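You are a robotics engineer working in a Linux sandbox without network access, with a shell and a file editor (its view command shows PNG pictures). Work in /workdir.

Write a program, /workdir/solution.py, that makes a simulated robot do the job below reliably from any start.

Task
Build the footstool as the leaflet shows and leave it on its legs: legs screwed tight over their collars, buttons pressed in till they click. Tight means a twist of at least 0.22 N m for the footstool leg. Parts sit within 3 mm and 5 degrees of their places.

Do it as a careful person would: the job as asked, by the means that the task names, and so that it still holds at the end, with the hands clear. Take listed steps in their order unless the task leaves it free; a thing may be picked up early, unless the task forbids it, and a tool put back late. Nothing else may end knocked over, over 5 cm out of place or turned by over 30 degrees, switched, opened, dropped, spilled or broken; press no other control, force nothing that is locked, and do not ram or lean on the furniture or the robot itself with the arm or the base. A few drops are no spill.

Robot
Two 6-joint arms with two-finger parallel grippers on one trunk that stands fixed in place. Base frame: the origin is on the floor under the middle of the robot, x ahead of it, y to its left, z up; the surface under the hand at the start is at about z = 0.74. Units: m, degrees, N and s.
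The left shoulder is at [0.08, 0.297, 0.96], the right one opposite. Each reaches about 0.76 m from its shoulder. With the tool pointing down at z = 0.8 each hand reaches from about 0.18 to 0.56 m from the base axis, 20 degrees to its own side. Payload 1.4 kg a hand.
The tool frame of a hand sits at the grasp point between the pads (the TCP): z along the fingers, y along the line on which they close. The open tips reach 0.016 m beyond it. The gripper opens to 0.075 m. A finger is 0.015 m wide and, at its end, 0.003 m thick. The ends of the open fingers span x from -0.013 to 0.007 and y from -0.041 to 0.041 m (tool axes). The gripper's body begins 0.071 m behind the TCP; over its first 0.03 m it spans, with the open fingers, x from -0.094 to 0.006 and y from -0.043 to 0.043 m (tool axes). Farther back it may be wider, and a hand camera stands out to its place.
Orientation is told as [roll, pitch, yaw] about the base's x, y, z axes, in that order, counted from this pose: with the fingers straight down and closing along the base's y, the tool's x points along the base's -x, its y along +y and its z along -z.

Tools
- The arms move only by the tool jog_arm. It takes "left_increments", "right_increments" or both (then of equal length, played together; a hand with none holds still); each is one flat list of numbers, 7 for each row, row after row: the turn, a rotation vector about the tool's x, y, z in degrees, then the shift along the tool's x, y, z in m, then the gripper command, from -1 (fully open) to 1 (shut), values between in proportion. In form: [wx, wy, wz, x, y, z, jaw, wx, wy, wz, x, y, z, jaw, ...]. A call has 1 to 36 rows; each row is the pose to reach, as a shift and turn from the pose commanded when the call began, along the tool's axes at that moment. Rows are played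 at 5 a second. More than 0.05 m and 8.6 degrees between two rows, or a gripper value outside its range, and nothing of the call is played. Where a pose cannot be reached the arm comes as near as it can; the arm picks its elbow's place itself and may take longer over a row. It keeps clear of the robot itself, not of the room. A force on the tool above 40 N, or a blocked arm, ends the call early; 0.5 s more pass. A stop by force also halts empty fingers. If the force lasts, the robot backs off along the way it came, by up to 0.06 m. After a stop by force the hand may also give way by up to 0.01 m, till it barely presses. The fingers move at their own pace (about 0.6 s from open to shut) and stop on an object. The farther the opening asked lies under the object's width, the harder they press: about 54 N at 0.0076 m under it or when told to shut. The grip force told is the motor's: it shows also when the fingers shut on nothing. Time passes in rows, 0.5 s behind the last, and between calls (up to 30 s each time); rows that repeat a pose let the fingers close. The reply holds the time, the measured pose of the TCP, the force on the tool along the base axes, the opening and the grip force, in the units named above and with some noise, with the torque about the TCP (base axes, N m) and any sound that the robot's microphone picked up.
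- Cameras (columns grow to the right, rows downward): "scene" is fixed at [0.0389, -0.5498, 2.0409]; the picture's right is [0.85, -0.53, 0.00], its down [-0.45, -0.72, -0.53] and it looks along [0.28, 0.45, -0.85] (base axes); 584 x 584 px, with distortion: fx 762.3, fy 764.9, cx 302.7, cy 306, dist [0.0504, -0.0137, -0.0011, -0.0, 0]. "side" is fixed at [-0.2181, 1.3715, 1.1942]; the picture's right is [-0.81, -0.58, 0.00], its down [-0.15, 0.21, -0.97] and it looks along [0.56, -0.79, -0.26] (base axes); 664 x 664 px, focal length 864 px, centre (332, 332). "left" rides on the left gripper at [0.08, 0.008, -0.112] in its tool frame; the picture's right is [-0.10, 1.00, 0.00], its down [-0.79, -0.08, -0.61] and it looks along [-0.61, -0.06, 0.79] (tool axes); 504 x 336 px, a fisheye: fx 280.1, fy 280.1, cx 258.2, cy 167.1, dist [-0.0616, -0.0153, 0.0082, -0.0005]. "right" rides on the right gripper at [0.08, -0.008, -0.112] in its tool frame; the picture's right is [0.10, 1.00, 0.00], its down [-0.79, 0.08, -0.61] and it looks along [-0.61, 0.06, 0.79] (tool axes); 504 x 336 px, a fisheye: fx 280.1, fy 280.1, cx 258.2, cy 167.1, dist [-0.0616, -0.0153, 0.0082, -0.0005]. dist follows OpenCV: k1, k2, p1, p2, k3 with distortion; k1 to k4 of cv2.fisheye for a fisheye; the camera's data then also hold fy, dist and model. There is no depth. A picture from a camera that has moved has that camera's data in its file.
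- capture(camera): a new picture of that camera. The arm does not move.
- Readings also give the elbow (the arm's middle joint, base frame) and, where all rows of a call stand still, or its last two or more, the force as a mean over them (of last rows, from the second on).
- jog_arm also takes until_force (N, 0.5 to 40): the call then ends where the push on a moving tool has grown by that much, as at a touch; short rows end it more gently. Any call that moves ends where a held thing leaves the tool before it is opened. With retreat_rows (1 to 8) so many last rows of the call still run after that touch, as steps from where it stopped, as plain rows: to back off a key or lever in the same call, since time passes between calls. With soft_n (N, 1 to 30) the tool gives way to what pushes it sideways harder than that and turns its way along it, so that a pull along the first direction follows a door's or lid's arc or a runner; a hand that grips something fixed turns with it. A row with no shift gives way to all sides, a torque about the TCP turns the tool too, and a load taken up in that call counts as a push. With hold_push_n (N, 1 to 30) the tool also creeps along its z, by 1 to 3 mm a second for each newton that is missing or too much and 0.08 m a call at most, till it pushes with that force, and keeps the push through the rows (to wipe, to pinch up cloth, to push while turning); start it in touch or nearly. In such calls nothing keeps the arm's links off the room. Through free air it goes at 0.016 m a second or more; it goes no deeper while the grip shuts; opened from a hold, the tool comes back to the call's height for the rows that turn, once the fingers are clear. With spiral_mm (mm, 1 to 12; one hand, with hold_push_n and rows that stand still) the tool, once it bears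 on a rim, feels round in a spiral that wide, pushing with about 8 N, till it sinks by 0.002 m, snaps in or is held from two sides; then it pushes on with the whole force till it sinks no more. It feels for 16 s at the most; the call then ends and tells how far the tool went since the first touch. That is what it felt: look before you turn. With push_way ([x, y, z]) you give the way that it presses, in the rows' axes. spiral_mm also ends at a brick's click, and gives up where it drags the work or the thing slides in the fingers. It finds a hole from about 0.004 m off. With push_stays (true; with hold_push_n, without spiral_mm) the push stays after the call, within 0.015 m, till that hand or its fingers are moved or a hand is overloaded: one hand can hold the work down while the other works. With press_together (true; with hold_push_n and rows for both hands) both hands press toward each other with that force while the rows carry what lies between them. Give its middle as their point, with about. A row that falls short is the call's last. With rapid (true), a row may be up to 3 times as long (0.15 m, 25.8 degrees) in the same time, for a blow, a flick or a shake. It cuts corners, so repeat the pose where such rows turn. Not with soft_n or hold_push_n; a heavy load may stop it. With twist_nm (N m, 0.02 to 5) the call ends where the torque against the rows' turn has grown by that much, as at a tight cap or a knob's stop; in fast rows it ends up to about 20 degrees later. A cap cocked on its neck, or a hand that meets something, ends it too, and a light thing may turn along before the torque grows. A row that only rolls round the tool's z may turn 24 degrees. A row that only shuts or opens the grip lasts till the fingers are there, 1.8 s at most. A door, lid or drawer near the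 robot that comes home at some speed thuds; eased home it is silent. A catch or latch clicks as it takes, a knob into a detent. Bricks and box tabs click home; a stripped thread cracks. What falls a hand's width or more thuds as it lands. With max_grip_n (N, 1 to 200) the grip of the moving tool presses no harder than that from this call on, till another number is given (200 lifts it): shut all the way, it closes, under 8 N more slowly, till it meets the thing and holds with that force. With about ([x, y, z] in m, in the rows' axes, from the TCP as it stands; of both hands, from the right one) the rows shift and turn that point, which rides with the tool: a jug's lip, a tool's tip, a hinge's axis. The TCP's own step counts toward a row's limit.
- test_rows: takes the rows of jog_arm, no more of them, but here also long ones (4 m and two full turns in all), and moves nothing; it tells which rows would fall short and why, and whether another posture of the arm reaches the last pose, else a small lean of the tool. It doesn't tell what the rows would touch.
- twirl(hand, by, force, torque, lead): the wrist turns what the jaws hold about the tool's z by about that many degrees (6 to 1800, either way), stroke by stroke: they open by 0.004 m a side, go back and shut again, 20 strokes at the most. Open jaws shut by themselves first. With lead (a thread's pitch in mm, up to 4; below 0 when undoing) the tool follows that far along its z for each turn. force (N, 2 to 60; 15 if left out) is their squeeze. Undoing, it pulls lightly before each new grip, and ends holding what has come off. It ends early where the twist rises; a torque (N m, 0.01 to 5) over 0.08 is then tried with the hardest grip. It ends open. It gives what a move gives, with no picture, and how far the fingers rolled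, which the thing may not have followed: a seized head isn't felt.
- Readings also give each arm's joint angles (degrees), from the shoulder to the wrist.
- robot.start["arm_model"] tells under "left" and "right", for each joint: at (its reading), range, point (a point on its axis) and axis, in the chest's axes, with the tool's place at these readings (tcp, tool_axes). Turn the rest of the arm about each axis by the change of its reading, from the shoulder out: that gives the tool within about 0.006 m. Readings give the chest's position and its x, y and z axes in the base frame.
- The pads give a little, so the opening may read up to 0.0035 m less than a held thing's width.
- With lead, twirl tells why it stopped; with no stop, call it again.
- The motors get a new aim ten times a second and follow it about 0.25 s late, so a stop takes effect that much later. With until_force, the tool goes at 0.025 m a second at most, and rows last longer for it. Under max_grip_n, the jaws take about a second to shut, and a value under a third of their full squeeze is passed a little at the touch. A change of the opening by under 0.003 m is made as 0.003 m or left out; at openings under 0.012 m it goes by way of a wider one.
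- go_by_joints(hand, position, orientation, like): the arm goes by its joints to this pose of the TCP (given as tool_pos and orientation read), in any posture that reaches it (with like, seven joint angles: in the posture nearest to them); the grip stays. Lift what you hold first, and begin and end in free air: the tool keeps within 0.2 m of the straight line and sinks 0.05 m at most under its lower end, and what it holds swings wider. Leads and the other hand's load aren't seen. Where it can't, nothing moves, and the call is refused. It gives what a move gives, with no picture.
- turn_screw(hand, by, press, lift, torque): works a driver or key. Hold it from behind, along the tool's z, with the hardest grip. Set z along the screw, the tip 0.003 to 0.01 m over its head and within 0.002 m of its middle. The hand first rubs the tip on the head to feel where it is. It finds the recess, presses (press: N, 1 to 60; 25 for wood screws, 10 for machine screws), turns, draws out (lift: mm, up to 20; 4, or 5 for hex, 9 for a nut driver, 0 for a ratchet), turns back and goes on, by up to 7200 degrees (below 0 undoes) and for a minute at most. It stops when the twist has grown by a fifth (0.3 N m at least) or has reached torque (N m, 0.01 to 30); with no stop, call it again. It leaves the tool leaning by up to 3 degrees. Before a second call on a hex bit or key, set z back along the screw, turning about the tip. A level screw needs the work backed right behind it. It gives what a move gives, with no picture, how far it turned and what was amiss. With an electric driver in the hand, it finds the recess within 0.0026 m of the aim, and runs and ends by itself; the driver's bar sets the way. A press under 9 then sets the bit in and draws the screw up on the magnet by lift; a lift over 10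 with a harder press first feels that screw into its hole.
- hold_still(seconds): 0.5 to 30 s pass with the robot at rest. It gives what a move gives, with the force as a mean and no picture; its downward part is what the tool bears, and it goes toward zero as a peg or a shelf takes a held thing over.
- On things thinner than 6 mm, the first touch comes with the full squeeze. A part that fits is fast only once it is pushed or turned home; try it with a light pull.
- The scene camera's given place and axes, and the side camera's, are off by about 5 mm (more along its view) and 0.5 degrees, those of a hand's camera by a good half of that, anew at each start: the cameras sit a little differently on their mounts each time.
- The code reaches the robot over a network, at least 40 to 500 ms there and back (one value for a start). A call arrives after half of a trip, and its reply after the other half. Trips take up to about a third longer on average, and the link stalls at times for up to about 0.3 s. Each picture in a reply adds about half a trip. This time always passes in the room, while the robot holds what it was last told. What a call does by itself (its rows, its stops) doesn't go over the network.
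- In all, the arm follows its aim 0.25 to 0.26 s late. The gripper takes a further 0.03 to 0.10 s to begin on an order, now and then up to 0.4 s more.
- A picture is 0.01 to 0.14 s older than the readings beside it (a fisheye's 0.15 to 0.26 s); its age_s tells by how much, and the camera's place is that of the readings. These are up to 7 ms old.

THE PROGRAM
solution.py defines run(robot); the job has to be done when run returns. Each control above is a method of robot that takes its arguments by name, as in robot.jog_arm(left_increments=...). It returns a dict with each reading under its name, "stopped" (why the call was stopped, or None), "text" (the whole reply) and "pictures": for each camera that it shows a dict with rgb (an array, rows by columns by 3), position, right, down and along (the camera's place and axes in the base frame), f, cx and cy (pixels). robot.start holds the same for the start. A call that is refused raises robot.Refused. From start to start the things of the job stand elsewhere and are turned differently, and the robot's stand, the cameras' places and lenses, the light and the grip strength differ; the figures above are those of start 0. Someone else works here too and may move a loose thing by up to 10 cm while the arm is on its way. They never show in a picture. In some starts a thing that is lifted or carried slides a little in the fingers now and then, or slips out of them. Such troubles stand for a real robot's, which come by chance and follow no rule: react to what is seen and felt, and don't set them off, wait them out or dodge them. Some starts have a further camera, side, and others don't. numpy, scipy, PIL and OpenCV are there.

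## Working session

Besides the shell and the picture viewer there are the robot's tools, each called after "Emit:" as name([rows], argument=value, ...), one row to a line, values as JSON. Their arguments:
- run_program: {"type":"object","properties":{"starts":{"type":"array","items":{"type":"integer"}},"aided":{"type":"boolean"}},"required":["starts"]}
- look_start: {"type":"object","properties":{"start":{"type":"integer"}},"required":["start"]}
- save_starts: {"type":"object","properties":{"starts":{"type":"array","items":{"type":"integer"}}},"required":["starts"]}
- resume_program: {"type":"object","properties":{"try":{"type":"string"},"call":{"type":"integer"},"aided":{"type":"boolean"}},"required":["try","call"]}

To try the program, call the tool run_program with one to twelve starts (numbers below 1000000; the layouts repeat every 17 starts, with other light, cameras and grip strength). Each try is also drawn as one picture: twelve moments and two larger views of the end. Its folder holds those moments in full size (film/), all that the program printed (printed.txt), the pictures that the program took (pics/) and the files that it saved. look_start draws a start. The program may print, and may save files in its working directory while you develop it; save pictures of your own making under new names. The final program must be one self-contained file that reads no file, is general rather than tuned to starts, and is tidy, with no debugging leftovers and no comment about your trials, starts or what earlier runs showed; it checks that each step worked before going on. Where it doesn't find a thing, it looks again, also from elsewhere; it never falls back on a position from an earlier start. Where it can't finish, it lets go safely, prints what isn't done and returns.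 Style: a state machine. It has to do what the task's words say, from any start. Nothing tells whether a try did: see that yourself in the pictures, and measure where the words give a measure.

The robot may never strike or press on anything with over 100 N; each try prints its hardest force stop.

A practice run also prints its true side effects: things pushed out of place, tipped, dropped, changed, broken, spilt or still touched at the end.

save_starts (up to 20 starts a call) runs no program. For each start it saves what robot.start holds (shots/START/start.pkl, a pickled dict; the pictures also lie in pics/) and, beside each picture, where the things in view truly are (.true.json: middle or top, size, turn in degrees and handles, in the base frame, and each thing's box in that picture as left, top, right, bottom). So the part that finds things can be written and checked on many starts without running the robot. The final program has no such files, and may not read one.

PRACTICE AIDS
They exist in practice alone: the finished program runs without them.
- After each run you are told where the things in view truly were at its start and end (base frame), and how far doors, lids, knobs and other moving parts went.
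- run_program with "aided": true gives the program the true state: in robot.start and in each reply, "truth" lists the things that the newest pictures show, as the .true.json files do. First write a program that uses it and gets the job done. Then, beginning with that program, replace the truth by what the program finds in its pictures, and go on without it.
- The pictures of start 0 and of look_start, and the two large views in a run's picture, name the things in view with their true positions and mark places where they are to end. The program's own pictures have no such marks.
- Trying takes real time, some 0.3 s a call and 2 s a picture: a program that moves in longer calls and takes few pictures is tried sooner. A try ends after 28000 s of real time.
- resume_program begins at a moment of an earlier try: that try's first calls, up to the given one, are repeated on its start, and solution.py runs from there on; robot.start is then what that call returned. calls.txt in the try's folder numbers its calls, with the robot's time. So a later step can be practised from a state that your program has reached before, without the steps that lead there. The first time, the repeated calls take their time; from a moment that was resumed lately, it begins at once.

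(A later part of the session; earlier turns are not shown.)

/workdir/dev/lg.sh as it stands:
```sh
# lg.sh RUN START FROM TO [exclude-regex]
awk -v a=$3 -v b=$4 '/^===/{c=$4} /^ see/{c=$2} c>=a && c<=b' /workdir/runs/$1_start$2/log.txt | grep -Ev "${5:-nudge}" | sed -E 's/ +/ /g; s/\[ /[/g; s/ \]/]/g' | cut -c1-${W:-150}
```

View /workdir/view/a.png

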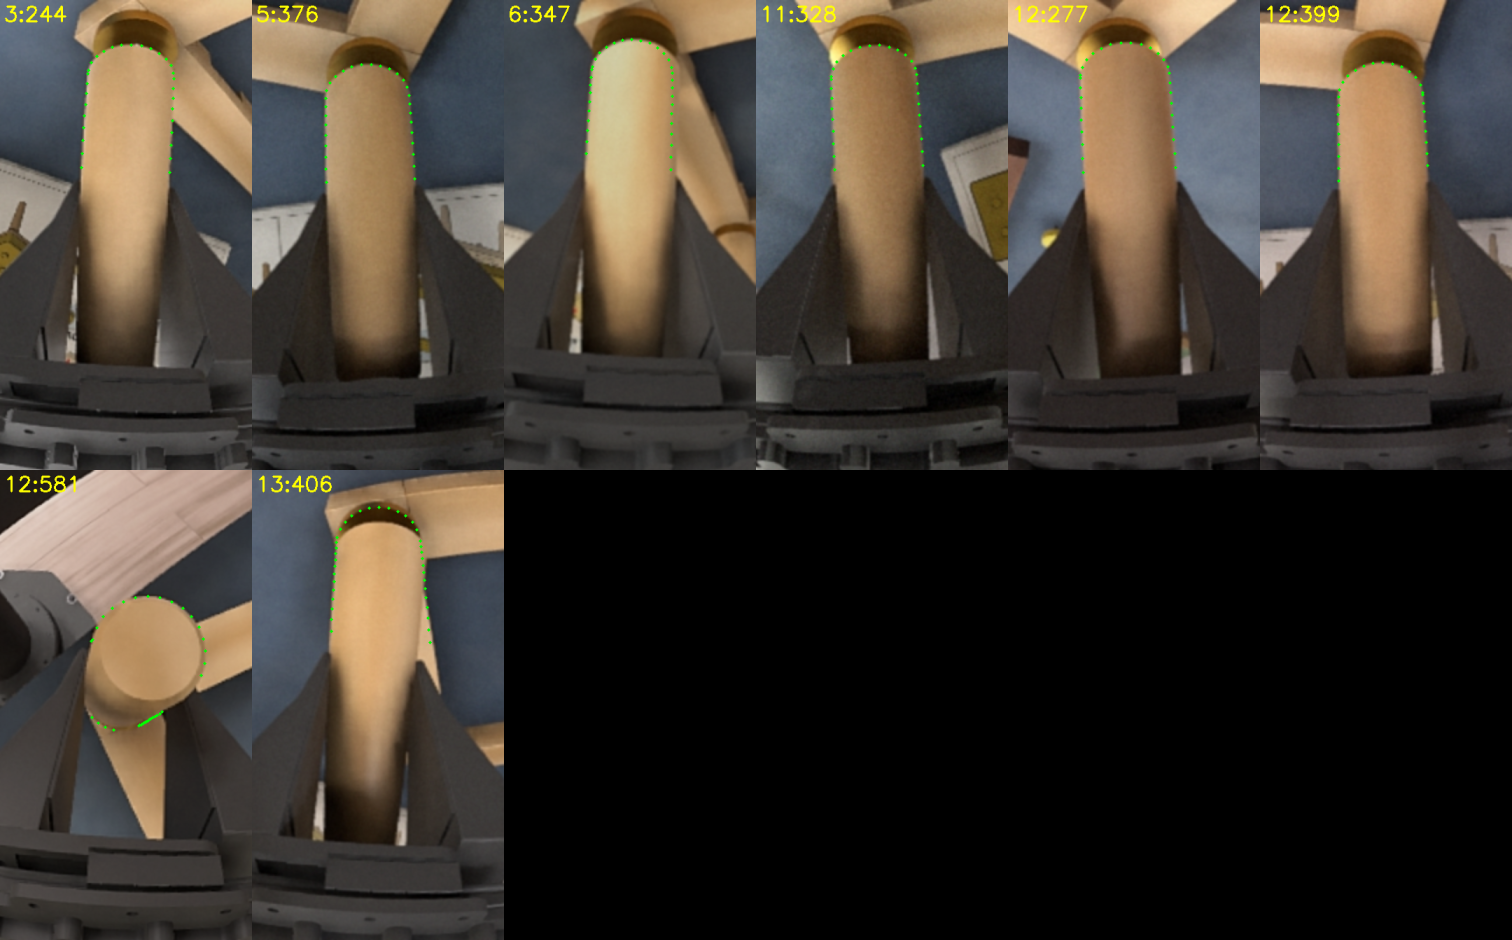

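```bash
cd /workdir/dev; W=120 bash lg.sh 026 12 268 289 'nudge' | tail -16; echo;  W=120 bash lg.sh 026 8 455 476 'nudge' | head -22; echo; W=120 bash lg.sh 026 16 226 262 'nudge' | head -32
```

```text
 see 273 l [0.43 -0.14 0.66] leg:0.78/10
slid 0.782608695652174 1.0 [-3.41 0.41 2.86 -2.22 -0.21 -4.14] 0.031
seen [3.35 -3.14 38.9 -0.76 -1.6 -4.5]
 see 275 l [-0.75 0.35 -0.72] leg:0.85/14
 see 277 l [0.33 0.09 0.13] leg:0.89/16
in hand [-7.64 0.29 -14.47] lean 1.3 [0.98 -0.22 14.09] 
 feel [0.16 -0.83 0.44] [0.2 -0.3 2.6] 
lowered [0.32 -2.06 6.25 0.93 -0.13 5.97] [-1.7 -0.1 3.2] 
 see 288 l [0.04 0.35 -0.27] !leg:0.26/-1
lost sight of the leg at [0.439, 0.049, 0.843]
legs: the leg at [0.439, 0.049, 0.843] did not stay where it was put
=== legs call 289 t 586 cpu 23

 see 455 l [1.1 -1.29 0.5] leg:0.97/1
 see 457 l [-0.42 -0.2 -0.37] leg:1.00/0
in hand [-1.25 -0.15 -11.55] lean 0.3 [0.12 -1.27 14.02] 
 feel [1.43 0.06 5.99] [0.7 -0.1 5.] 
 feel [1.2 -1.08 6.19] [4.7 -0.6 1.] 
 feel [1.31 0.59 6.39] [3.8 -1. 0.5] 
 feel [1.04 -1.03 6.34] [4.1 0.4 -0.3] 
 feel [1.21 0.55 6.47] [4.4 -0.6 -0.2] 
 feel [1.05 -0.9 6.45] [4.5 -0.3 1.4] 
 feel [1.21 0.69 6.73] [4.5 -0.5 0.] 
 see 473 l [0.16 0.35 0.2] leg:1.00/0
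in hand [-1.32 -0.13 -11.57] lean 0.7 [0.95 0.64 16.4] 
 feel [2.39 -0.55 5.57] [-0.5 -0.6 4.7] 
 feel [3.28 0.06 5.63] [3.4 -1. 2.5] 
 feel [3.59 0.44 6.] [4.7 -0.5 0.9] 
 feel [3.61 0.4 6.54] [4. 0. 0.9] 
 feel [1.58 -0.73 6.65] [3.4 0.3 0.4] 
 feel [2.03 -0. 6.42] [2.6 -1.1 0.3] 
 feel [3.54 0.83 7.1] [4.2 -1.7 -0.1] 

 see 227 l [-0.03 0.11 -0.06] leg:1.00/0
in hand [-1.62 -0.3 -11.19] lean 0.4 [0.47 -0.55 14.9] 
 feel [2.15 0.35 5.53] [-0.3 -0.5 5.4] 
 feel [2.35 0.57 5.92] [4.8 0.8 1.2] 
 feel [3.66 1.24 6.18] [5. -0.1 -0.3] 
 feel [3.84 1.37 6.33] [3.5 0.7 0.] 
 feel [2.3 0.71 4.98] [4.4 1.8 -1.9] 
 feel [2.36 1.09 3.12] [4.2 0.4 -1.6] 
 feel [2.12 1.22 3.53] [4.2 1.6 -1.2] 
 see 238 l [0.38 -0.01 0.22] leg:1.00/2
in hand [-1.94 -0.3 -11.01] lean 2.5 [-0.44 0.63 15.74] 
 feel [2.15 1.07 5.62] [-0.6 0.4 3.6] 
 feel [3.91 1.15 5.78] [3.3 1.4 1.1] 
 feel [5.61 1.5 5.88] [4.6 0.5 0.6] 
 feel [6.87 2.59 6.08] [4.7 0. -0.8] 
 feel [6.33 2.71 6.26] [4.4 0.5 -0.2] 
 feel [4.99 2.47 4.85] [4.2 1.3 -1.4] 
 feel [5.47 0.99 4.91] [4.7 1.6 -1.2] 
 see 253 l [-0.3 0.38 -0.03] leg:1.00/6
in hand [-2.31 -0.36 -10.87] lean 4.7 [-1.46 0.08 13.73] 
 feel [-0.54 -0.16 -0.28] [-0.1 -0.5 1.7] 
lowered [3.71 1.12 5.51 -1.11 3.72 0.06] [-1. -0.9 4.] 
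 see 260 l [-0.17 0.18 0.15] 
released [0. 0.36 0.04 0.03 0.42 0.04] 
=== legs call 261 t 440 cpu 19
screw left -10.0 115.0 -85.0
```

```bash
cd /workdir; ls; ls dev dev/src; wc -l dev/src/*; cat dev/cfg.py; cat dev/build.sh; cat dev/t_dev.py
```

```text
dev
log.txt
pics
runs
shots
solution.py
start0
view
dev:
an1.py
an2.py
an3.py
an4.py
an5.py
ba1.pkl
ba4.pkl
ba5.pkl
ba9.pkl
blk.py
blk2.py
build.sh
cam.py
cfg.py
dims.py
ed.py
fake.py
jobs
jobs.py
keep.pkl
kin.py
lg.sh
lib.py
looks.py
m.py
mont.py
mosaic.py
off.py
src
state_button.pkl
state_leg.pkl
state_s11.pkl
state_s23.pkl
state_tight.pkl
state_tw0.pkl
state_tw1.pkl
state_tw2.pkl
state_tw3.pkl
state_tw4.pkl
state_wedge.pkl
sum1.sh
sum2.sh
t1.py
t2.py
t3.py
t_common.py
t_dev.py
t_pad.py
t_survey.py
tdet.py
tflip.py
th.py
th2.py
th3.py
tl.py
tmp.py
tmp2.py
tpad.py
tr.sh
troute.py
truth.py
x_block.py
x_body.py
x_but.py
x_fine.py
zb.py

dev/src:
00_head.py
05_parts.py
10_view.py
20_belief.py
25_trace.py
30_world.py
35_search.py
40_arm.py
50_plan.py
55_scout.py
60_handle.py
65_screw.py
70_turn.py
75_pad.py
90_job.py
   263 dev/src/00_head.py
   267 dev/src/05_parts.py
   155 dev/src/10_view.py
   199 dev/src/20_belief.py
   168 dev/src/25_trace.py
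   157 dev/src/30_world.py
   185 dev/src/35_search.py
   232 dev/src/40_arm.py
   178 dev/src/50_plan.py
   156 dev/src/55_scout.py
   555 dev/src/60_handle.py
   114 dev/src/65_screw.py
   149 dev/src/70_turn.py
    91 dev/src/75_pad.py
   227 dev/src/90_job.py
  3096 total
runs=['026']; until=None; limit=5000; short=False
#!/bin/bash
cd /workdir/dev; cat src/*.py > lib.py; cat lib.py "$@" > ../solution.py; python -m pyflakes ../solution.py 2>/dev/null; cd ..; python -c "import solution"


# ---- DEV helpers
import pickle, time, glob, builtins, traceback
np.set_printoptions(precision=2,suppress=True,linewidth=190)
U6=np.repeat([MM,DEG],3)
LOG=open('log.txt','w')
def print(*a,**k):
    builtins.print(*a,file=LOG,flush=True)
class Rec:
    def __init__(s,r,n=0): s.r=r; s.n=n; s.start=r.start; s.Refused=r.Refused; s.truth=r.start.get('truth'); s.t=r.start.get('time',0)
    def __getattr__(s,n):
        def f(**k):
            s.n+=1
            x=getattr(s.r,n)(**k); s.truth=x.get('truth',s.truth); s.t=x.get('time',s.t); return x
        return f
def dump(obj,path):
    names={id(v):k for k,v in globals().items() if (isinstance(v,type) and v.__module__==__name__) or isinstance(v,(Shape,np.ndarray))}
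    class P(pickle.Pickler):
        def persistent_id(s,o): return 'ROBOT' if isinstance(o,Rec) else names.get(id(o))
    with open(path,'wb') as f: P(f,4).dump(obj)
class OldMove:
    def __new__(c,*a): return Move(*a) if len(a)==6 else Move(np.inf)
def load(path,robot=None):
    class U(pickle.Unpickler):
        def persistent_load(s,k): return robot if k=='ROBOT' else OldMove if k=='Move' else globals()[k]
    Part.turned=0.0
    x=U(open(path,'rb')).load(); w=(x[0] if isinstance(x,tuple) else x).world
    w.kit={**KIT,**getattr(w,'kit',{})}; w.__dict__.setdefault('stranded',[])
    return x
class Halt(Exception): pass
CFG=dict(until=None,limit=1e9)
def checkpoint(job,state):
    r=job.arms[0].robot; r.hold_still(seconds=.5); v=job.__dict__.pop('view',None)
    dump((job,state),'state_%d_%.1f.pkl'%(r.n,r.t)); job.view=v
    print('=== %s call %d t %.0f cpu %.0f'%(state,r.n,r.t,time.process_time()))
    CFG['last']=(state,r.n,r.t)
    if state==CFG['until'] or time.time()-CFG['t0']>CFG['limit']: raise Halt
def keep_view(job,a):
    v=job.view; s,c=v.smooth,v.colours; v.smooth=v.colours=None
    dump(job,'look%03d.pkl'%a.robot.n); v.smooth,v.colours=s,c
    return a.pose
def revive(path):
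    job=load(path); v=job.view; v.traces={}; v.locate(); v.smooth=cv2.GaussianBlur(np.float32(v.rgb),(0,0),0.7)
    v.colours=colour_maps(np.log(v.smooth+4),np.median(v.arm.greys[-12:],0)); return job
def log_view(job,a,before):
    v=job.view; n=a.robot.n
    print(' see',n,a.side[0],gap(before,a.pose)[:3]/MM,' '.join('%s%s:%.2f/%.0f'%('' if t.ok else '!',p.shape.name.split()[-1][:3],t.match,getattr(t,'surprise',-1)) for p,t in v.traces.items() if not t.ok or t.surprise>25 or p is a.held))
    z=2; im=cv2.resize(np.clip(v.rgb*min(2.2,200/np.percentile(v.rgb,97)),0,255).astype(np.uint8),None,fx=z,fy=z,interpolation=cv2.INTER_CUBIC)
    for p,t in v.traces.items():
        if len(t.points):
            for u in v.project(carry(p.pose,t.points)): cv2.circle(im,tuple(np.round(((u+.5)*z-.5)*16).astype(int)),10,(0,255,0) if t.ok else (255,0,0),-1,cv2.LINE_AA,4)
    cv2.imwrite('o%03d.jpg'%n,im[...,::-1],[cv2.IMWRITE_JPEG_QUALITY,90])
def true_of(robot,name):
    return [t for t in getattr(robot,'truth',None) or [] if name in t['name']]
def true_gap(s):
    a,b=true_of(s.arm.robot,'pad'),true_of(s.arm.robot,'frame')
    return 'true %s yaw %.0f tilt %s'%((np.array(a[0]['centre'])-b[0]['centre'])*1000,wrap(a[0]['yaw']-b[0]['yaw'],180),a[0].get('tilt')) if a and b else ''
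def true_button(arm):
    p=true_of(arm.robot,'pad'); bs=[b for b in true_of(arm.robot,'button') if 'rack' not in b['name'] and norm(np.subtract(b['centre'],arm.pose[:3,3]))<.075]
    if not p or not bs: return ''
    b=min(bs,key=lambda b:norm(np.subtract(b['centre'],arm.pose[:3,3]))); h=carry(pose(np.add(p[0]['centre'],.005*Z),rz(p[0]['yaw']*DEG)),PAD.holes); d=b['centre']-h
    return 'TRUE %s tilt %s'%(np.round(d[norm(d).argmin()]*1000),b['tilt'])
def shortcut():
    # no collars, one stroke a leg
    SEATS[COLLAR]=SEATS[COLLAR][:0]
    up=[shifted(s,-0.0038*Z) for s in SEATS[LEG]]
    STOOL.__init__('stool',FRAME,[(LEG,s) for s in up]); FOOTSTOOL.__init__('footstool',PAD,[(sh,inv(SEATS[PAD][0])@T) for sh,T in STOOL.pieces])
    old=Screwing.stroke
    def stroke(s):
        old(s); s.leg.fast=s.leg.turned>190*DEG
    Screwing.stroke=stroke
def begin(robot):
    CFG['t0']=time.time(); exec(open('/workdir/dev/cfg.py').read(),CFG)
    if CFG.get('short'): shortcut()
    if not robot.start.get('time'): return Job(Rec(robot)),'survey'
    F=[f for r in CFG['runs'] for f in glob.glob('/workdir/runs/%s*/state_*.pkl'%r)]
    F=[f for f in F if abs(float(f[:-4].split('_')[-1])-robot.start['time'])<3]
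    def off(f): return abs(float(f[:-4].split('_')[-1])-robot.start['time'])*.001+sum(norm(np.subtract(a.reply[a.side+'_tool_pos'],robot.start[a.side+'_tool_pos'])) for a in load(f)[0].arms)
    f=min(F,key=off); builtins.print('resumed',f,'%.4f'%off(f))
    return load(f,Rec(robot,int(f.split('_')[-2])))
def run(robot):
    job,state=begin(robot)
    try: globals().get('experiment',lambda j,s:j.run(s))(job,state)
    except Halt: pass
    except Exception: print(traceback.format_exc()); builtins.print(traceback.format_exc()[-600:])
    builtins.print('ended',CFG.get('last'),'t',job.arms[0].robot.t,'real %.0f cpu %.0f'%(time.time()-CFG['t0'],time.process_time()))
```

```bash
cd /workdir; cat dev/src/00_head.py dev/src/05_parts.py
```

```text
"""Builds the buttoned footstool: collars, legs, turn over, slats, pad, buttons.

Poses are 4 x 4 matrices in the base frame. A hand's frame sits at the grasp point
and equals the base's axes when the fingers point down: x away from its camera,
y along the line on which the fingers close, z toward the wrist.
"""
import os
from contextlib import suppress
from itertools import islice
from typing import NamedTuple

os.environ.setdefault("OMP_NUM_THREADS", "1")
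os.environ.setdefault("OPENBLAS_NUM_THREADS", "1")

import cv2
import numpy as np
from scipy.sparse.csgraph import dijkstra
from scipy.spatial.distance import cdist
from scipy.spatial.transform import Rotation

cv2.setNumThreads(1)

DEG = np.pi / 180
MM = 1e-3
TABLE = 0.74
OPEN = 0.075
X, Y, Z = np.eye(3)


class Trouble(Exception):
    """A step did not work out; the job looks again and goes on from what it sees."""


# ---------------------------------------------------------------- geometry

def turn(axis, angle):
    """Rotation matrices about the x, y or z axis (0, 1, 2) for one angle or many."""
    c, s = np.cos(angle), np.sin(angle)
    i, j = (axis + 1) % 3, (axis + 2) % 3
    R = np.zeros(np.shape(angle) + (3, 3))
    R[..., axis, axis] = 1
    R[..., i, i] = R[..., j, j] = c
    R[..., j, i], R[..., i, j] = s, -s
    return R


def rx(angle):
    return turn(0, angle)


def ry(angle):
    return turn(1, angle)


def rz(angle):
    return turn(2, angle)


def rot(vector):
    return cv2.Rodrigues(np.array(vector, float))[0]


def rotvec(R):
    return Rotation.from_matrix(R).as_rotvec()


def norm(v):
    return np.sqrt(np.sum(np.square(v), -1))


def unit(v):
    return v / (norm(v)[..., None] + 1e-12)


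def cross(a, b):
    a, b = np.asarray(a), np.asarray(b)
    return a[..., [1, 2, 0]] * b[..., [2, 0, 1]] - a[..., [2, 0, 1]] * b[..., [1, 2, 0]]


def wrap(angle, period=2 * np.pi):
    return (angle + period / 2) % period - period / 2


def pose(p=(0, 0, 0), R=np.eye(3)):
    T = np.zeros(np.broadcast_shapes(np.shape(p)[:-1], np.shape(R)[:-2]) + (4, 4))
    T[..., :3, :3], T[..., :3, 3], T[..., 3, 3] = R, p, 1
    return T


def inv(T):
    return np.linalg.inv(T)


def carry(T, points):
    """Points of a frame, seen from outside it."""
    return np.asarray(points, float) @ T[:3, :3].T + T[:3, 3]


def shifted(T, by):
    return pose(T[..., :3, 3] + by, T[..., :3, :3])


def moved(T, twist):
    """The pose shifted by twist[:3] and turned about its own origin by twist[3:]."""
    return pose(T[:3, 3] + twist[:3], rot(twist[3:]) @ T[:3, :3])


def gap(A, B):
    """The twist that takes pose A to pose B."""
    return np.r_[B[:3, 3] - A[:3, 3], rotvec(B[:3, :3] @ A[:3, :3].T)]


def lever(arm):
    """Matrix that refers a twist to a point that lies this far from its own."""
    A = np.eye(6)
    A[:3, 3:] = cross(np.eye(3), arm).T
    return A


def heading(T):
    return np.arctan2(T[1, 0], T[0, 0])


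def lean(T):
    return np.arccos(np.clip(T[..., 2, 2], -1, 1))


# ---------------------------------------------------------------- the arms as drawn

SIDE = {"left": 1.0, "right": -1.0}
ROOT = {name: np.array([0.06, 0.3 * sign, 0.96]) for name, sign in SIDE.items()}
LINKS = np.array([[0.02, 0, 0], [0, 0, 0.264], [0.245, 0, 0.06], [0, 0, -0.074],
                  [0, 0, 0], [-0.044, 0, -0.1663]])
JOINT_AXES = (2, 1, 1, 1, 0, 2)
JOINT_LOW = np.array([-140, -80, -66, -172, -83, -113]) * DEG
JOINT_HIGH = np.array([140, 113, 78, -5, 83, 113]) * DEG
TOOL_AXES = np.array([-1.0, 1.0, -1.0])


def chain(side, q):
    """Hand pose, and each joint's place, axis and link rotation, for one posture or many."""
    q = np.asarray(q, float)
    p = np.broadcast_to(ROOT[side], q.shape[:-1] + (3,))
    R = np.eye(3)
    places, axes, links = [], [], []
    for j, axis in enumerate(JOINT_AXES):
        R = R @ turn(axis, q[..., j])
        places.append(p)
        axes.append(R[..., axis])
        links.append(R)
        p = p + R @ LINKS[j]
    return pose(p, R), np.stack(places, -2), np.stack(axes, -2), np.stack(links, -3)


def forward(side, q):
    return chain(side, q)[0]


def jacobian(side, q, point=None):
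    T, places, axes, _ = chain(side, q)
    point = T[:3, 3] if point is None else point
    return np.vstack([cross(axes, point - places).T, axes.T])


def inverse(side, T):
    """Elbow-up joint angles for one hand pose or many; NaN where it is too far."""
    R = T[..., :3, :3]
    w = T[..., :3, 3] - R @ LINKS[5] - ROOT[side]
    swing = np.arctan2(w[..., 1], w[..., 0])
    M = rz(-swing) @ R
    pitch = np.arctan2(M[..., 0, 2], M[..., 2, 2])
    out = np.hypot(w[..., 0], w[..., 1]) - LINKS[0, 0] - LINKS[3, 2] * np.sin(pitch)
    up = w[..., 2] - LINKS[3, 2] * np.cos(pitch)
    upper, fore = norm(LINKS[1]), norm(LINKS[2])
    k = (out ** 2 + up ** 2 - upper ** 2 - fore ** 2) / (2 * upper * fore)
    bend = np.arccos(np.where(np.abs(k) <= 1, k, np.nan))
    shoulder = np.arctan2(out, up) - np.arctan2(fore * np.sin(bend), upper + fore * k)
    elbow = bend - np.arctan2(LINKS[2, 0], LINKS[2, 2])
    return np.stack([swing, shoulder, elbow, pitch - shoulder - elbow,
                     np.arcsin(np.clip(-M[..., 1, 2], -1, 1)),
                     np.arctan2(M[..., 1, 0], M[..., 1, 1])], -1)


def joint_room(q):
    """How far a posture keeps from the nearest joint limit; below zero if out of reach."""
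    # Near its straight end the elbow turns far for a little more reach.
    return np.nan_to_num(np.minimum((q - JOINT_LOW) * [1, 1, 0.4, 1, 1, 1], JOINT_HIGH - q).min(-1), nan=-1.0)


def weight_torques(side, q):
    """Roughly what the arm's own weight puts on each joint, in N m."""
    T, p, axes, _ = chain(side, q)
    torque = np.zeros(6)
    for mass, centre, joints in ((1.5, (p[1] + p[2]) / 2, 2), (1.0, (p[2] + p[3]) / 2, 3),
                                 (0.45, (p[3] + p[4]) / 2, 4), (0.4, p[4], 5),
                                 (0.7, p[4] - 0.07 * T[:3, 2], 6)):
        moment = cross(centre - p[:joints], -9.81 * mass * Z)
        torque[:joints] += np.sum(moment * axes[:joints], 1)
    return torque


# ---------------------------------------------------------------- the arms as they are

class Errors:
    """How an arm and its camera differ from their readings: values found from pictures."""

    ZERO, FLEX, PLAY, HANG = slice(0, 6), slice(6, 12), slice(12, 18), slice(18, 24)
    STRAY, STAND, MOUNT = slice(24, 30), slice(30, 36), slice(36, 42)
    SIZE = 42
    USUAL = np.r_[np.zeros(6), 0, 0.05, 0, 0.5, 0.78, 0, -0.12, -0.06, -0.04, -0.03, -0.05, -0.09,
                  0, 0, 0, 0.12, 0.27, 0, np.zeros(6), 0, 0, 0, 0, -0.8, 0, np.zeros(6)] * DEG
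    SPREAD = np.r_[np.r_[0.5, 0.6, 1.1, 3.2, 2.2, 2.5, 0.001, 0.05, 0.1, 0.25, 0.2, 0.001, [0.05] * 6,
                         0.001, 0.04, 0.001, 0.1, 0.12, 0.001,
                         0.06, 0.06, 0.06, 0.1, 0.12, 0.15] * DEG,
                   [30 * MM] * 3, np.r_[0.25, 0.45, 0.1] * DEG,
                   [2.5 * MM] * 3, [0.3 * DEG] * 3]

    def __init__(self, side, mount):
        self.side = side
        self.drawn_mount = mount
        self.values, self.spread = self.USUAL.copy(), self.SPREAD.copy()
        self.last_seen = np.zeros(6)

    def correct(self, step):
        self.values = self.values + step

    def joint_effects(self, q, slack, load):
        torque = weight_torques(self.side, q) + load
        return np.hstack([np.eye(6), np.diag(torque), np.diag(slack),
                          np.diag(np.tanh(torque / 0.15)), np.eye(6)])

    def stand(self):
        root = pose(ROOT[self.side])
        return moved(root, self.values[self.STAND]) @ inv(root)

    def mount(self):
        return moved(self.drawn_mount, self.values[self.MOUNT])

    def joints(self, q, slack, load=0.0):
        return q + self.joint_effects(q, slack, load) @ self.values[:30]

    def readings(self, posture, slack, load):
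        q = posture - self.values[self.ZERO]
        return q + posture - self.joints(q, slack, load)

    def hand(self, q, slack, load=0.0):
        return self.stand() @ forward(self.side, self.joints(q, slack, load))

    def camera(self, q, slack, load=0.0):
        """The camera's pose, and the twist that each value gives it."""
        hand = self.hand(q, slack, load)
        camera = hand @ self.mount()
        eye = camera[:3, 3]
        effects = np.hstack([jacobian(self.side, self.joints(q, slack, load), eye)
                             @ self.joint_effects(q, slack, load),
                             lever(eye - ROOT[self.side]), np.kron(np.eye(2), hand[:3, :3])])
        return camera, effects

    def hand_effects(self, point, *posture):
        """The twist about a point that each value gives the hand."""
        camera, effects = self.camera(*posture)
        effects[:, self.MOUNT] = 0
        return lever(point - camera[:3, 3]) @ effects


# ---------------------------------------------------------------- the parts

class Solid:
    """A convex body, given by its faces and a ball that holds it."""

    def __init__(self, corners, normals):
        self.corners = np.asarray(corners, float)
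        self.normals = unit(np.asarray(normals, float))
        self.levels = (self.corners @ self.normals.T).max(0)
        self.middle = self.corners.mean(0)
        self.radius = norm(self.corners - self.middle).max()

    def distance(self, P):
        return (P @ self.normals.T - self.levels).max(-1)

    def hides(self, eye, P, margin):
        """Whether the lines from the eye to the points pass through the body."""
        start = self.normals @ eye - self.levels - margin
        slope = (P - eye) @ self.normals.T
        at = -start / np.where(np.abs(slope) < 1e-9, 1e-9, slope)
        enter = np.where(slope <= -1e-9, at, 0).max(-1)
        leave = np.where(slope > -1e-9, at, 1).min(-1)
        return np.maximum(enter, 0) < np.minimum(leave, 1 - (2 * MM + 3 * max(margin, 0)) / norm(P - eye))


def ring(count):
    angle = (np.arange(count) + 0.5) * 2 * np.pi / count
    return np.stack([np.cos(angle), np.sin(angle), np.zeros(count)], 1)


def grid(xs, ys, zs):
    return np.stack(np.meshgrid(xs, ys, zs, indexing="ij"), -1).reshape(-1, 3).astype(float)


def block(xs, ys, zs):
    ways = grid([-1, 0, 1], [-1, 0, 1], [-1, 0, 1])
    return Solid(grid(xs, ys, zs), ways[norm(ways) > 0])


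def cone(low, high, r_low, r_high, at=(0, 0, 0)):
    round_ = ring(20)
    return Solid(np.vstack([round_ * r_low + low * Z, round_ * r_high + high * Z]) + at,
                 np.vstack([round_ + Z * (r_low - r_high) / (high - low), Z, -Z]))


def edge(points, face, other_face, rounding=0.0):
    """Points of an edge, a row each: place, the normals of the two faces, radius of rounding."""
    points = np.asarray(points, float)
    return np.hstack([points, np.broadcast_to(face, points.shape),
                      np.broadcast_to(other_face, points.shape), np.full((len(points), 1), rounding)])


def straight(a, b, face, other_face, rounding=0.0, step=0.007):
    count = max(2, int(norm(np.subtract(b, a)) / step))
    return edge(np.linspace(a, b, 2 * count + 1)[1::2], face, other_face, rounding)


def rim(radius, z, face, count=40, rounding=0.0):
    return edge(ring(count) * radius + z * Z, face, ring(count), rounding)


def block_edges(xs, ys, zs, rounding=0.0, step=0.007):
    ends = np.array([xs, ys, zs]) + [rounding, -rounding]
    rows = []
    for i, j, k in ((0, 1, 2), (1, 2, 0), (2, 0, 1)):
        for m, n in np.ndindex(2, 2):
            line = np.zeros((2, 3))
            line[:, i], line[:, j], line[:, k] = ends[i], ends[j, m], ends[k, n]
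            rows.append(straight(*line, np.eye(3)[j] * (2 * m - 1), np.eye(3)[k] * (2 * n - 1),
                                 rounding, step))
    return np.vstack(rows)


class Shape:
    """What a kind of part looks like and what room it takes."""

    def __init__(self, name, colour, solids, edges, holes=(), taper=None, blurred=None):
        self.name, self.colour, self.solids, self.edges = name, colour, solids, np.vstack(edges)
        self.holes = np.array(holes, float).reshape(-1, 3)
        self.taper, self.blurred = taper, blurred
        self.corners = np.vstack([solid.corners for solid in solids])
        self.radius = norm(self.corners).max()
        self.foot = self.corners[:, 2].min() * Z
        self.skin = self.skin_points()

    def skin_points(self):
        """A few points along the edges and sides, to stand for the part while it is carried."""
        P, a, b, rounding = np.split(self.edges, [3, 6, 9], 1)
        P = P + (a + b) * rounding
        if self.taper:
            low, high, r_low, r_high = self.taper
            return np.vstack(np.linspace(ring(8) * r_low + low * Z, ring(8) * r_high + high * Z, 6))
        return P[::3]

    def distance(self, P):
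        return np.min([solid.distance(P) for solid in self.solids], 0)

    def outline(self, eye):
        """The edge points that face an eye, the way across each edge, and which lie on the contour."""
        # Where a disc's side is only a few pixels wide, the disc looks thinner than it is.
        thin = self.blurred and norm(eye[:2]) / norm(eye) ** 2 < 3.0
        P, a, b, rounding = np.split(np.vstack(self.blurred) if thin else self.edges, [3, 6, 9], 1)
        sight = unit(eye - P)
        front_a, front_b = np.sum(a * sight, 1), np.sum(b * sight, 1)
        contour = (front_a > 0) != (front_b > 0)
        crease = (np.minimum(front_a, front_b) > 0.2) & (rounding[:, 0] < 1.5 * MM)
        out = unit(cross(cross(a, b), sight))
        out *= np.sign(np.sum(out * (a + b), 1))[:, None]
        shown = contour | crease
        P = P + np.where(contour[:, None], out, unit(a + b)) * rounding
        P, out, contour = P[shown], out[shown], contour[shown]
        if self.taper:
            low, high, r_low, r_high = self.taper
            slope = (r_high - r_low) / (high - low)
            k = (r_low + slope * (eye[2] - low)) / (norm(eye[:2]) + 1e-9)
            if abs(k) < 0.9:
                z = np.linspace(low, high, 41)[1::2, None]
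                for angle in np.arctan2(eye[1], eye[0]) + np.arccos(k) * np.array([1, -1]):
                    way = rz(angle)[:, 0]
                    P = np.vstack([P, way * (r_low + slope * (z - low)) + z * Z])
                    out = np.vstack([out, np.tile(unit(way - slope * Z), (len(z), 1))])
                    contour = np.r_[contour, np.ones(len(z), bool)]
        return P, out, contour


class Assembly(Shape):
    """A shape with others fixed to it, each at its pose."""

    def __init__(self, name, main, pieces):
        self.pieces = [(main, np.eye(4))] + pieces
        solids = [Solid(carry(T, solid.corners), solid.normals @ T[:3, :3].T)
                  for shape, T in self.pieces for solid in shape.solids if solid.radius > 0.02]
        super().__init__(name, main.colour, solids, [main.edges], main.holes)

    def skin_points(self):
        return np.vstack([carry(T, shape.skin) for shape, T in self.pieces])[::2]

    def outline(self, eye):
        rows = []
        for shape, T in self.pieces:
            P, out, contour = shape.outline(carry(inv(T), eye))
            rows.append((carry(T, P), out @ T[:3, :3].T, contour))
        return [np.concatenate(column) for column in zip(*rows)]


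def both(half):
    return [-half, half]


# The frame's own z points up when the stool stands on its legs.
FRAME_HALF = 0.0125
BOLT_LENGTH = 0.02
BOLTS = grid(both(0.118), both(0.078), [-FRAME_HALF])
PAD_HALF, DOWEL_LENGTH = 0.0225, 0.01
DOWELS = np.array([[0.12, 0, 0], [-0.12, 0, 0], [0, 0.08, 0], [0, -0.08, 0]])
NOTCH_X, NOTCH_HALF, NOTCH_END, NOTCH_FLOOR = 0.05, 0.0205, 0.0805, 0.0005


def frame_shape():
    thick, bevel = both(FRAME_HALF), 0.8 * MM
    x, y, z = 0.1 + bevel, 0.06 + bevel, FRAME_HALF - bevel
    solids = [block([s * 0.1, s * 0.14], both(0.1), thick) for s in (1, -1)]
    solids += [block(both(0.14), [s * 0.06, s * 0.1], thick) for s in (1, -1)]
    edges = [block_edges(both(0.14), both(0.1), thick, bevel, 0.005)]
    inner, outer = NOTCH_X - NOTCH_HALF, NOTCH_X + NOTCH_HALF
    for s in (1, -1):
        edges.append(straight([-0.1, s * y, -z], [0.1, s * y, -z], -Z, -s * Y, bevel))
        for up in (1, -1):
            edges.append(straight([s * x, -0.06, up * z], [s * x, 0.06, up * z], up * Z, -s * X, bevel))
        for a, b in ((-0.1, -outer), (-inner, inner), (outer, 0.1)):
            edges.append(straight([a, s * y, z], [b, s * y, z], Z, -s * Y, bevel))
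    solids += [cone(-BOLT_LENGTH, 0, 0.004, 0.004, bolt) for bolt in BOLTS]
    return Shape("frame", "wood", solids, edges)


def pad_shape():
    """The cover bulges over the level of the holes; its top edges and its corners are well rounded."""
    x, y = both(0.1497), both(0.1101)
    top, bottom, corners = (block_edges(x, y, [-0.0221, 0.0266], rounding * MM, 0.005) for rounding in (11.3, 1.6, 12.9))
    bottom = bottom[np.min(np.abs(bottom[:, :2]) - [x[1], y[1]], 1) < -0.012]
    edges = [rows[rows[:, 5] + rows[:, 8] == facing] for rows, facing in ((top, 1), (bottom, -1), (corners, 0))]
    solids = [block(x, y, both(PAD_HALF))] + [cone(-PAD_HALF - DOWEL_LENGTH, 0, 0.004, 0.004, at) for at in DOWELS]
    return Shape("pad", "yellow", solids, edges + [edges[2] - np.pad(0.012 * Z, (0, 7))],
                 grid(np.linspace(-0.0952, 0.0952, 4), both(0.04), [PAD_HALF]))


def slab(name, colour, x, y, z, rounding):
    return Shape(name, colour, [block(both(x), both(y), both(z))], [block_edges(both(x), both(y), both(z), rounding)])


FRAME = frame_shape()
SLAT = slab("slat", "wood", 0.02, 0.08, 0.0055, 1.2 * MM)
PAD = pad_shape()
RACK = slab("button rack", "walnut", 0.0512, 0.0997, 0.009, 1.2 * MM)
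COLLAR = Shape("collar", "brass", [cone(-0.004, 0.004, 0.021, 0.021)],
               [rim(0.0211, 0.004, Z), rim(0.0211, -0.004, -Z)],
               blurred=[rim(0.0211, 0.004, Z), rim(0.0211, 0.004, -Z)])
LEG = Shape("leg", "wood", [cone(-0.065, 0.065, 0.02, 0.0125)],
            [rim(0.0168, -0.062, -Z, 28, 0.003), rim(0.0095, 0.0623, Z, 28, 0.003)],
            taper=(-0.065, 0.065, 0.02, 0.0125))
BUTTON = Shape("button", "yellow", [cone(-0.004, 0.004, 0.013, 0.013), cone(-0.018, 0, 0.003, 0.003)],
               [rim(0.0122, 0.0027, Z, 40, 0.00075), rim(0.012, -0.0027, -Z, 40, 0.00075)],
               blurred=[rim(0.0111, 0.0, Z, 40, 0.002), rim(0.0109, -0.002, -Z, 40, 0.002)])
SEATS = {COLLAR: pose(BOLTS - 0.004 * Z, rx(np.pi)),
         LEG: pose(BOLTS - 0.073 * Z, rx(np.pi)),
         SLAT: pose(grid(both(NOTCH_X), [0], [NOTCH_FLOOR + 0.0055])),
         PAD: pose([(FRAME_HALF + PAD_HALF) * Z]),
         BUTTON: pose(PAD.holes + 0.006 * Z)}
STOOL = Assembly("stool", FRAME, [(LEG, seat) for seat in SEATS[LEG]])
FOOTSTOOL = Assembly("footstool", PAD, [(shape, inv(SEATS[PAD][0]) @ T) for shape, T in STOOL.pieces])


class Part:
    """A thing on the table. Its pose is its own, or counted from the part or hand that bears it."""

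    def __init__(self, shape, T):
        self.shape, self.local, self.bearer = shape, T, None
        self.misses = self.mishaps = 0
        self.fast, self.turned = False, 0.0

    def base(self):
        return np.eye(4) if self.bearer is None else self.bearer.pose

    @property
    def pose(self):
        return self.base() @ self.local

    @property
    def place(self):
        return self.pose[:3, 3]

    def correct(self, step):
        if step.any():
            self.local = moved(self.local, step)

    def __repr__(self):
        return f"{self.shape.name} at {np.round(self.place, 3).tolist()}"


# ---------------------------------------------------------------- the gripper as its camera sees it

# In mm, for the left hand fully open; the right hand is its mirror image.
FINGER_LINES = (
    (-1, [[-7.5, -37.5, -13.1], [-1.3, -37.5, -16.5], [8.5, -37.5, -10.8], [19, -37.5, 2.7],
          [27.4, -37.5, 14.8], [46, -37.5, 43.8]]),
    (-1, [[-7, -39.7, -14.1], [-7, -44.5, 12.2], [-7, -62.2, 56.4], [-7, -62.1, 61.8], [42.9, -61.1, 63]]),
    (1, [[-8.2, 37.5, -11.2], [-0.4, 37.5, -14.7], [10, 37.5, -9], [25.8, 37.5, 9], [36.1, 37.5, 33.8]]),
    (1, [[-7, 40, -13.1], [-7, 45, 12.8], [-7, 60.2, 50.6], [-7, 60.4, 71.1], [47.5, 65.6, 67]]),
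    (1, [[-7, 24.7, 64.2], [-7, 5.7, 64.3], [-7, 3, 65.3]]),
    (0, [[-0.2, -37, 71.1], [-0.8, -21.1, 71.1], [0.7, 1.4, 71.1]]))
GRIPPER_PATCHES = (
    (-1, FINGER_LINES[0][1] + [[60, -37.5, 66]] + FINGER_LINES[1][1][::-1]),
    (-1, [[-13.8, -37.5, 66.9], [-7.5, -37.5, -13.1]] + FINGER_LINES[1][1]),
    (1, FINGER_LINES[2][1] + [[60, 37.5, 66]] + FINGER_LINES[3][1][::-1]),
    (1, [[-16.9, 37.5, 71.2], [-8.2, 37.5, -11.2]] + FINGER_LINES[3][1]),
    (1, [[-7, 2.5, 64], [-7, 60, 64], [20, 60, 80], [20, 2.5, 80]]),
    (0, [[-1, -40, 71], [-1, 50, 71], [20, 72, 100], [20, 72, 130], [20, -60, 130], [20, -60, 100]]))


def on_gripper(side, opening, finger, corners, step, closed=False):
    """Points along a line on the gripper, in the hand's frame."""
    corners = np.array(corners + corners[:1] * closed) * MM
    points = np.vstack([np.linspace(a, b, int(norm(b - a) / step) + 1, endpoint=False)
                        for a, b in zip(corners, corners[1:])] + [corners[-1]])
    return (points + Y * finger * (opening - OPEN) / 2) * [1, SIDE[side], 1]
```

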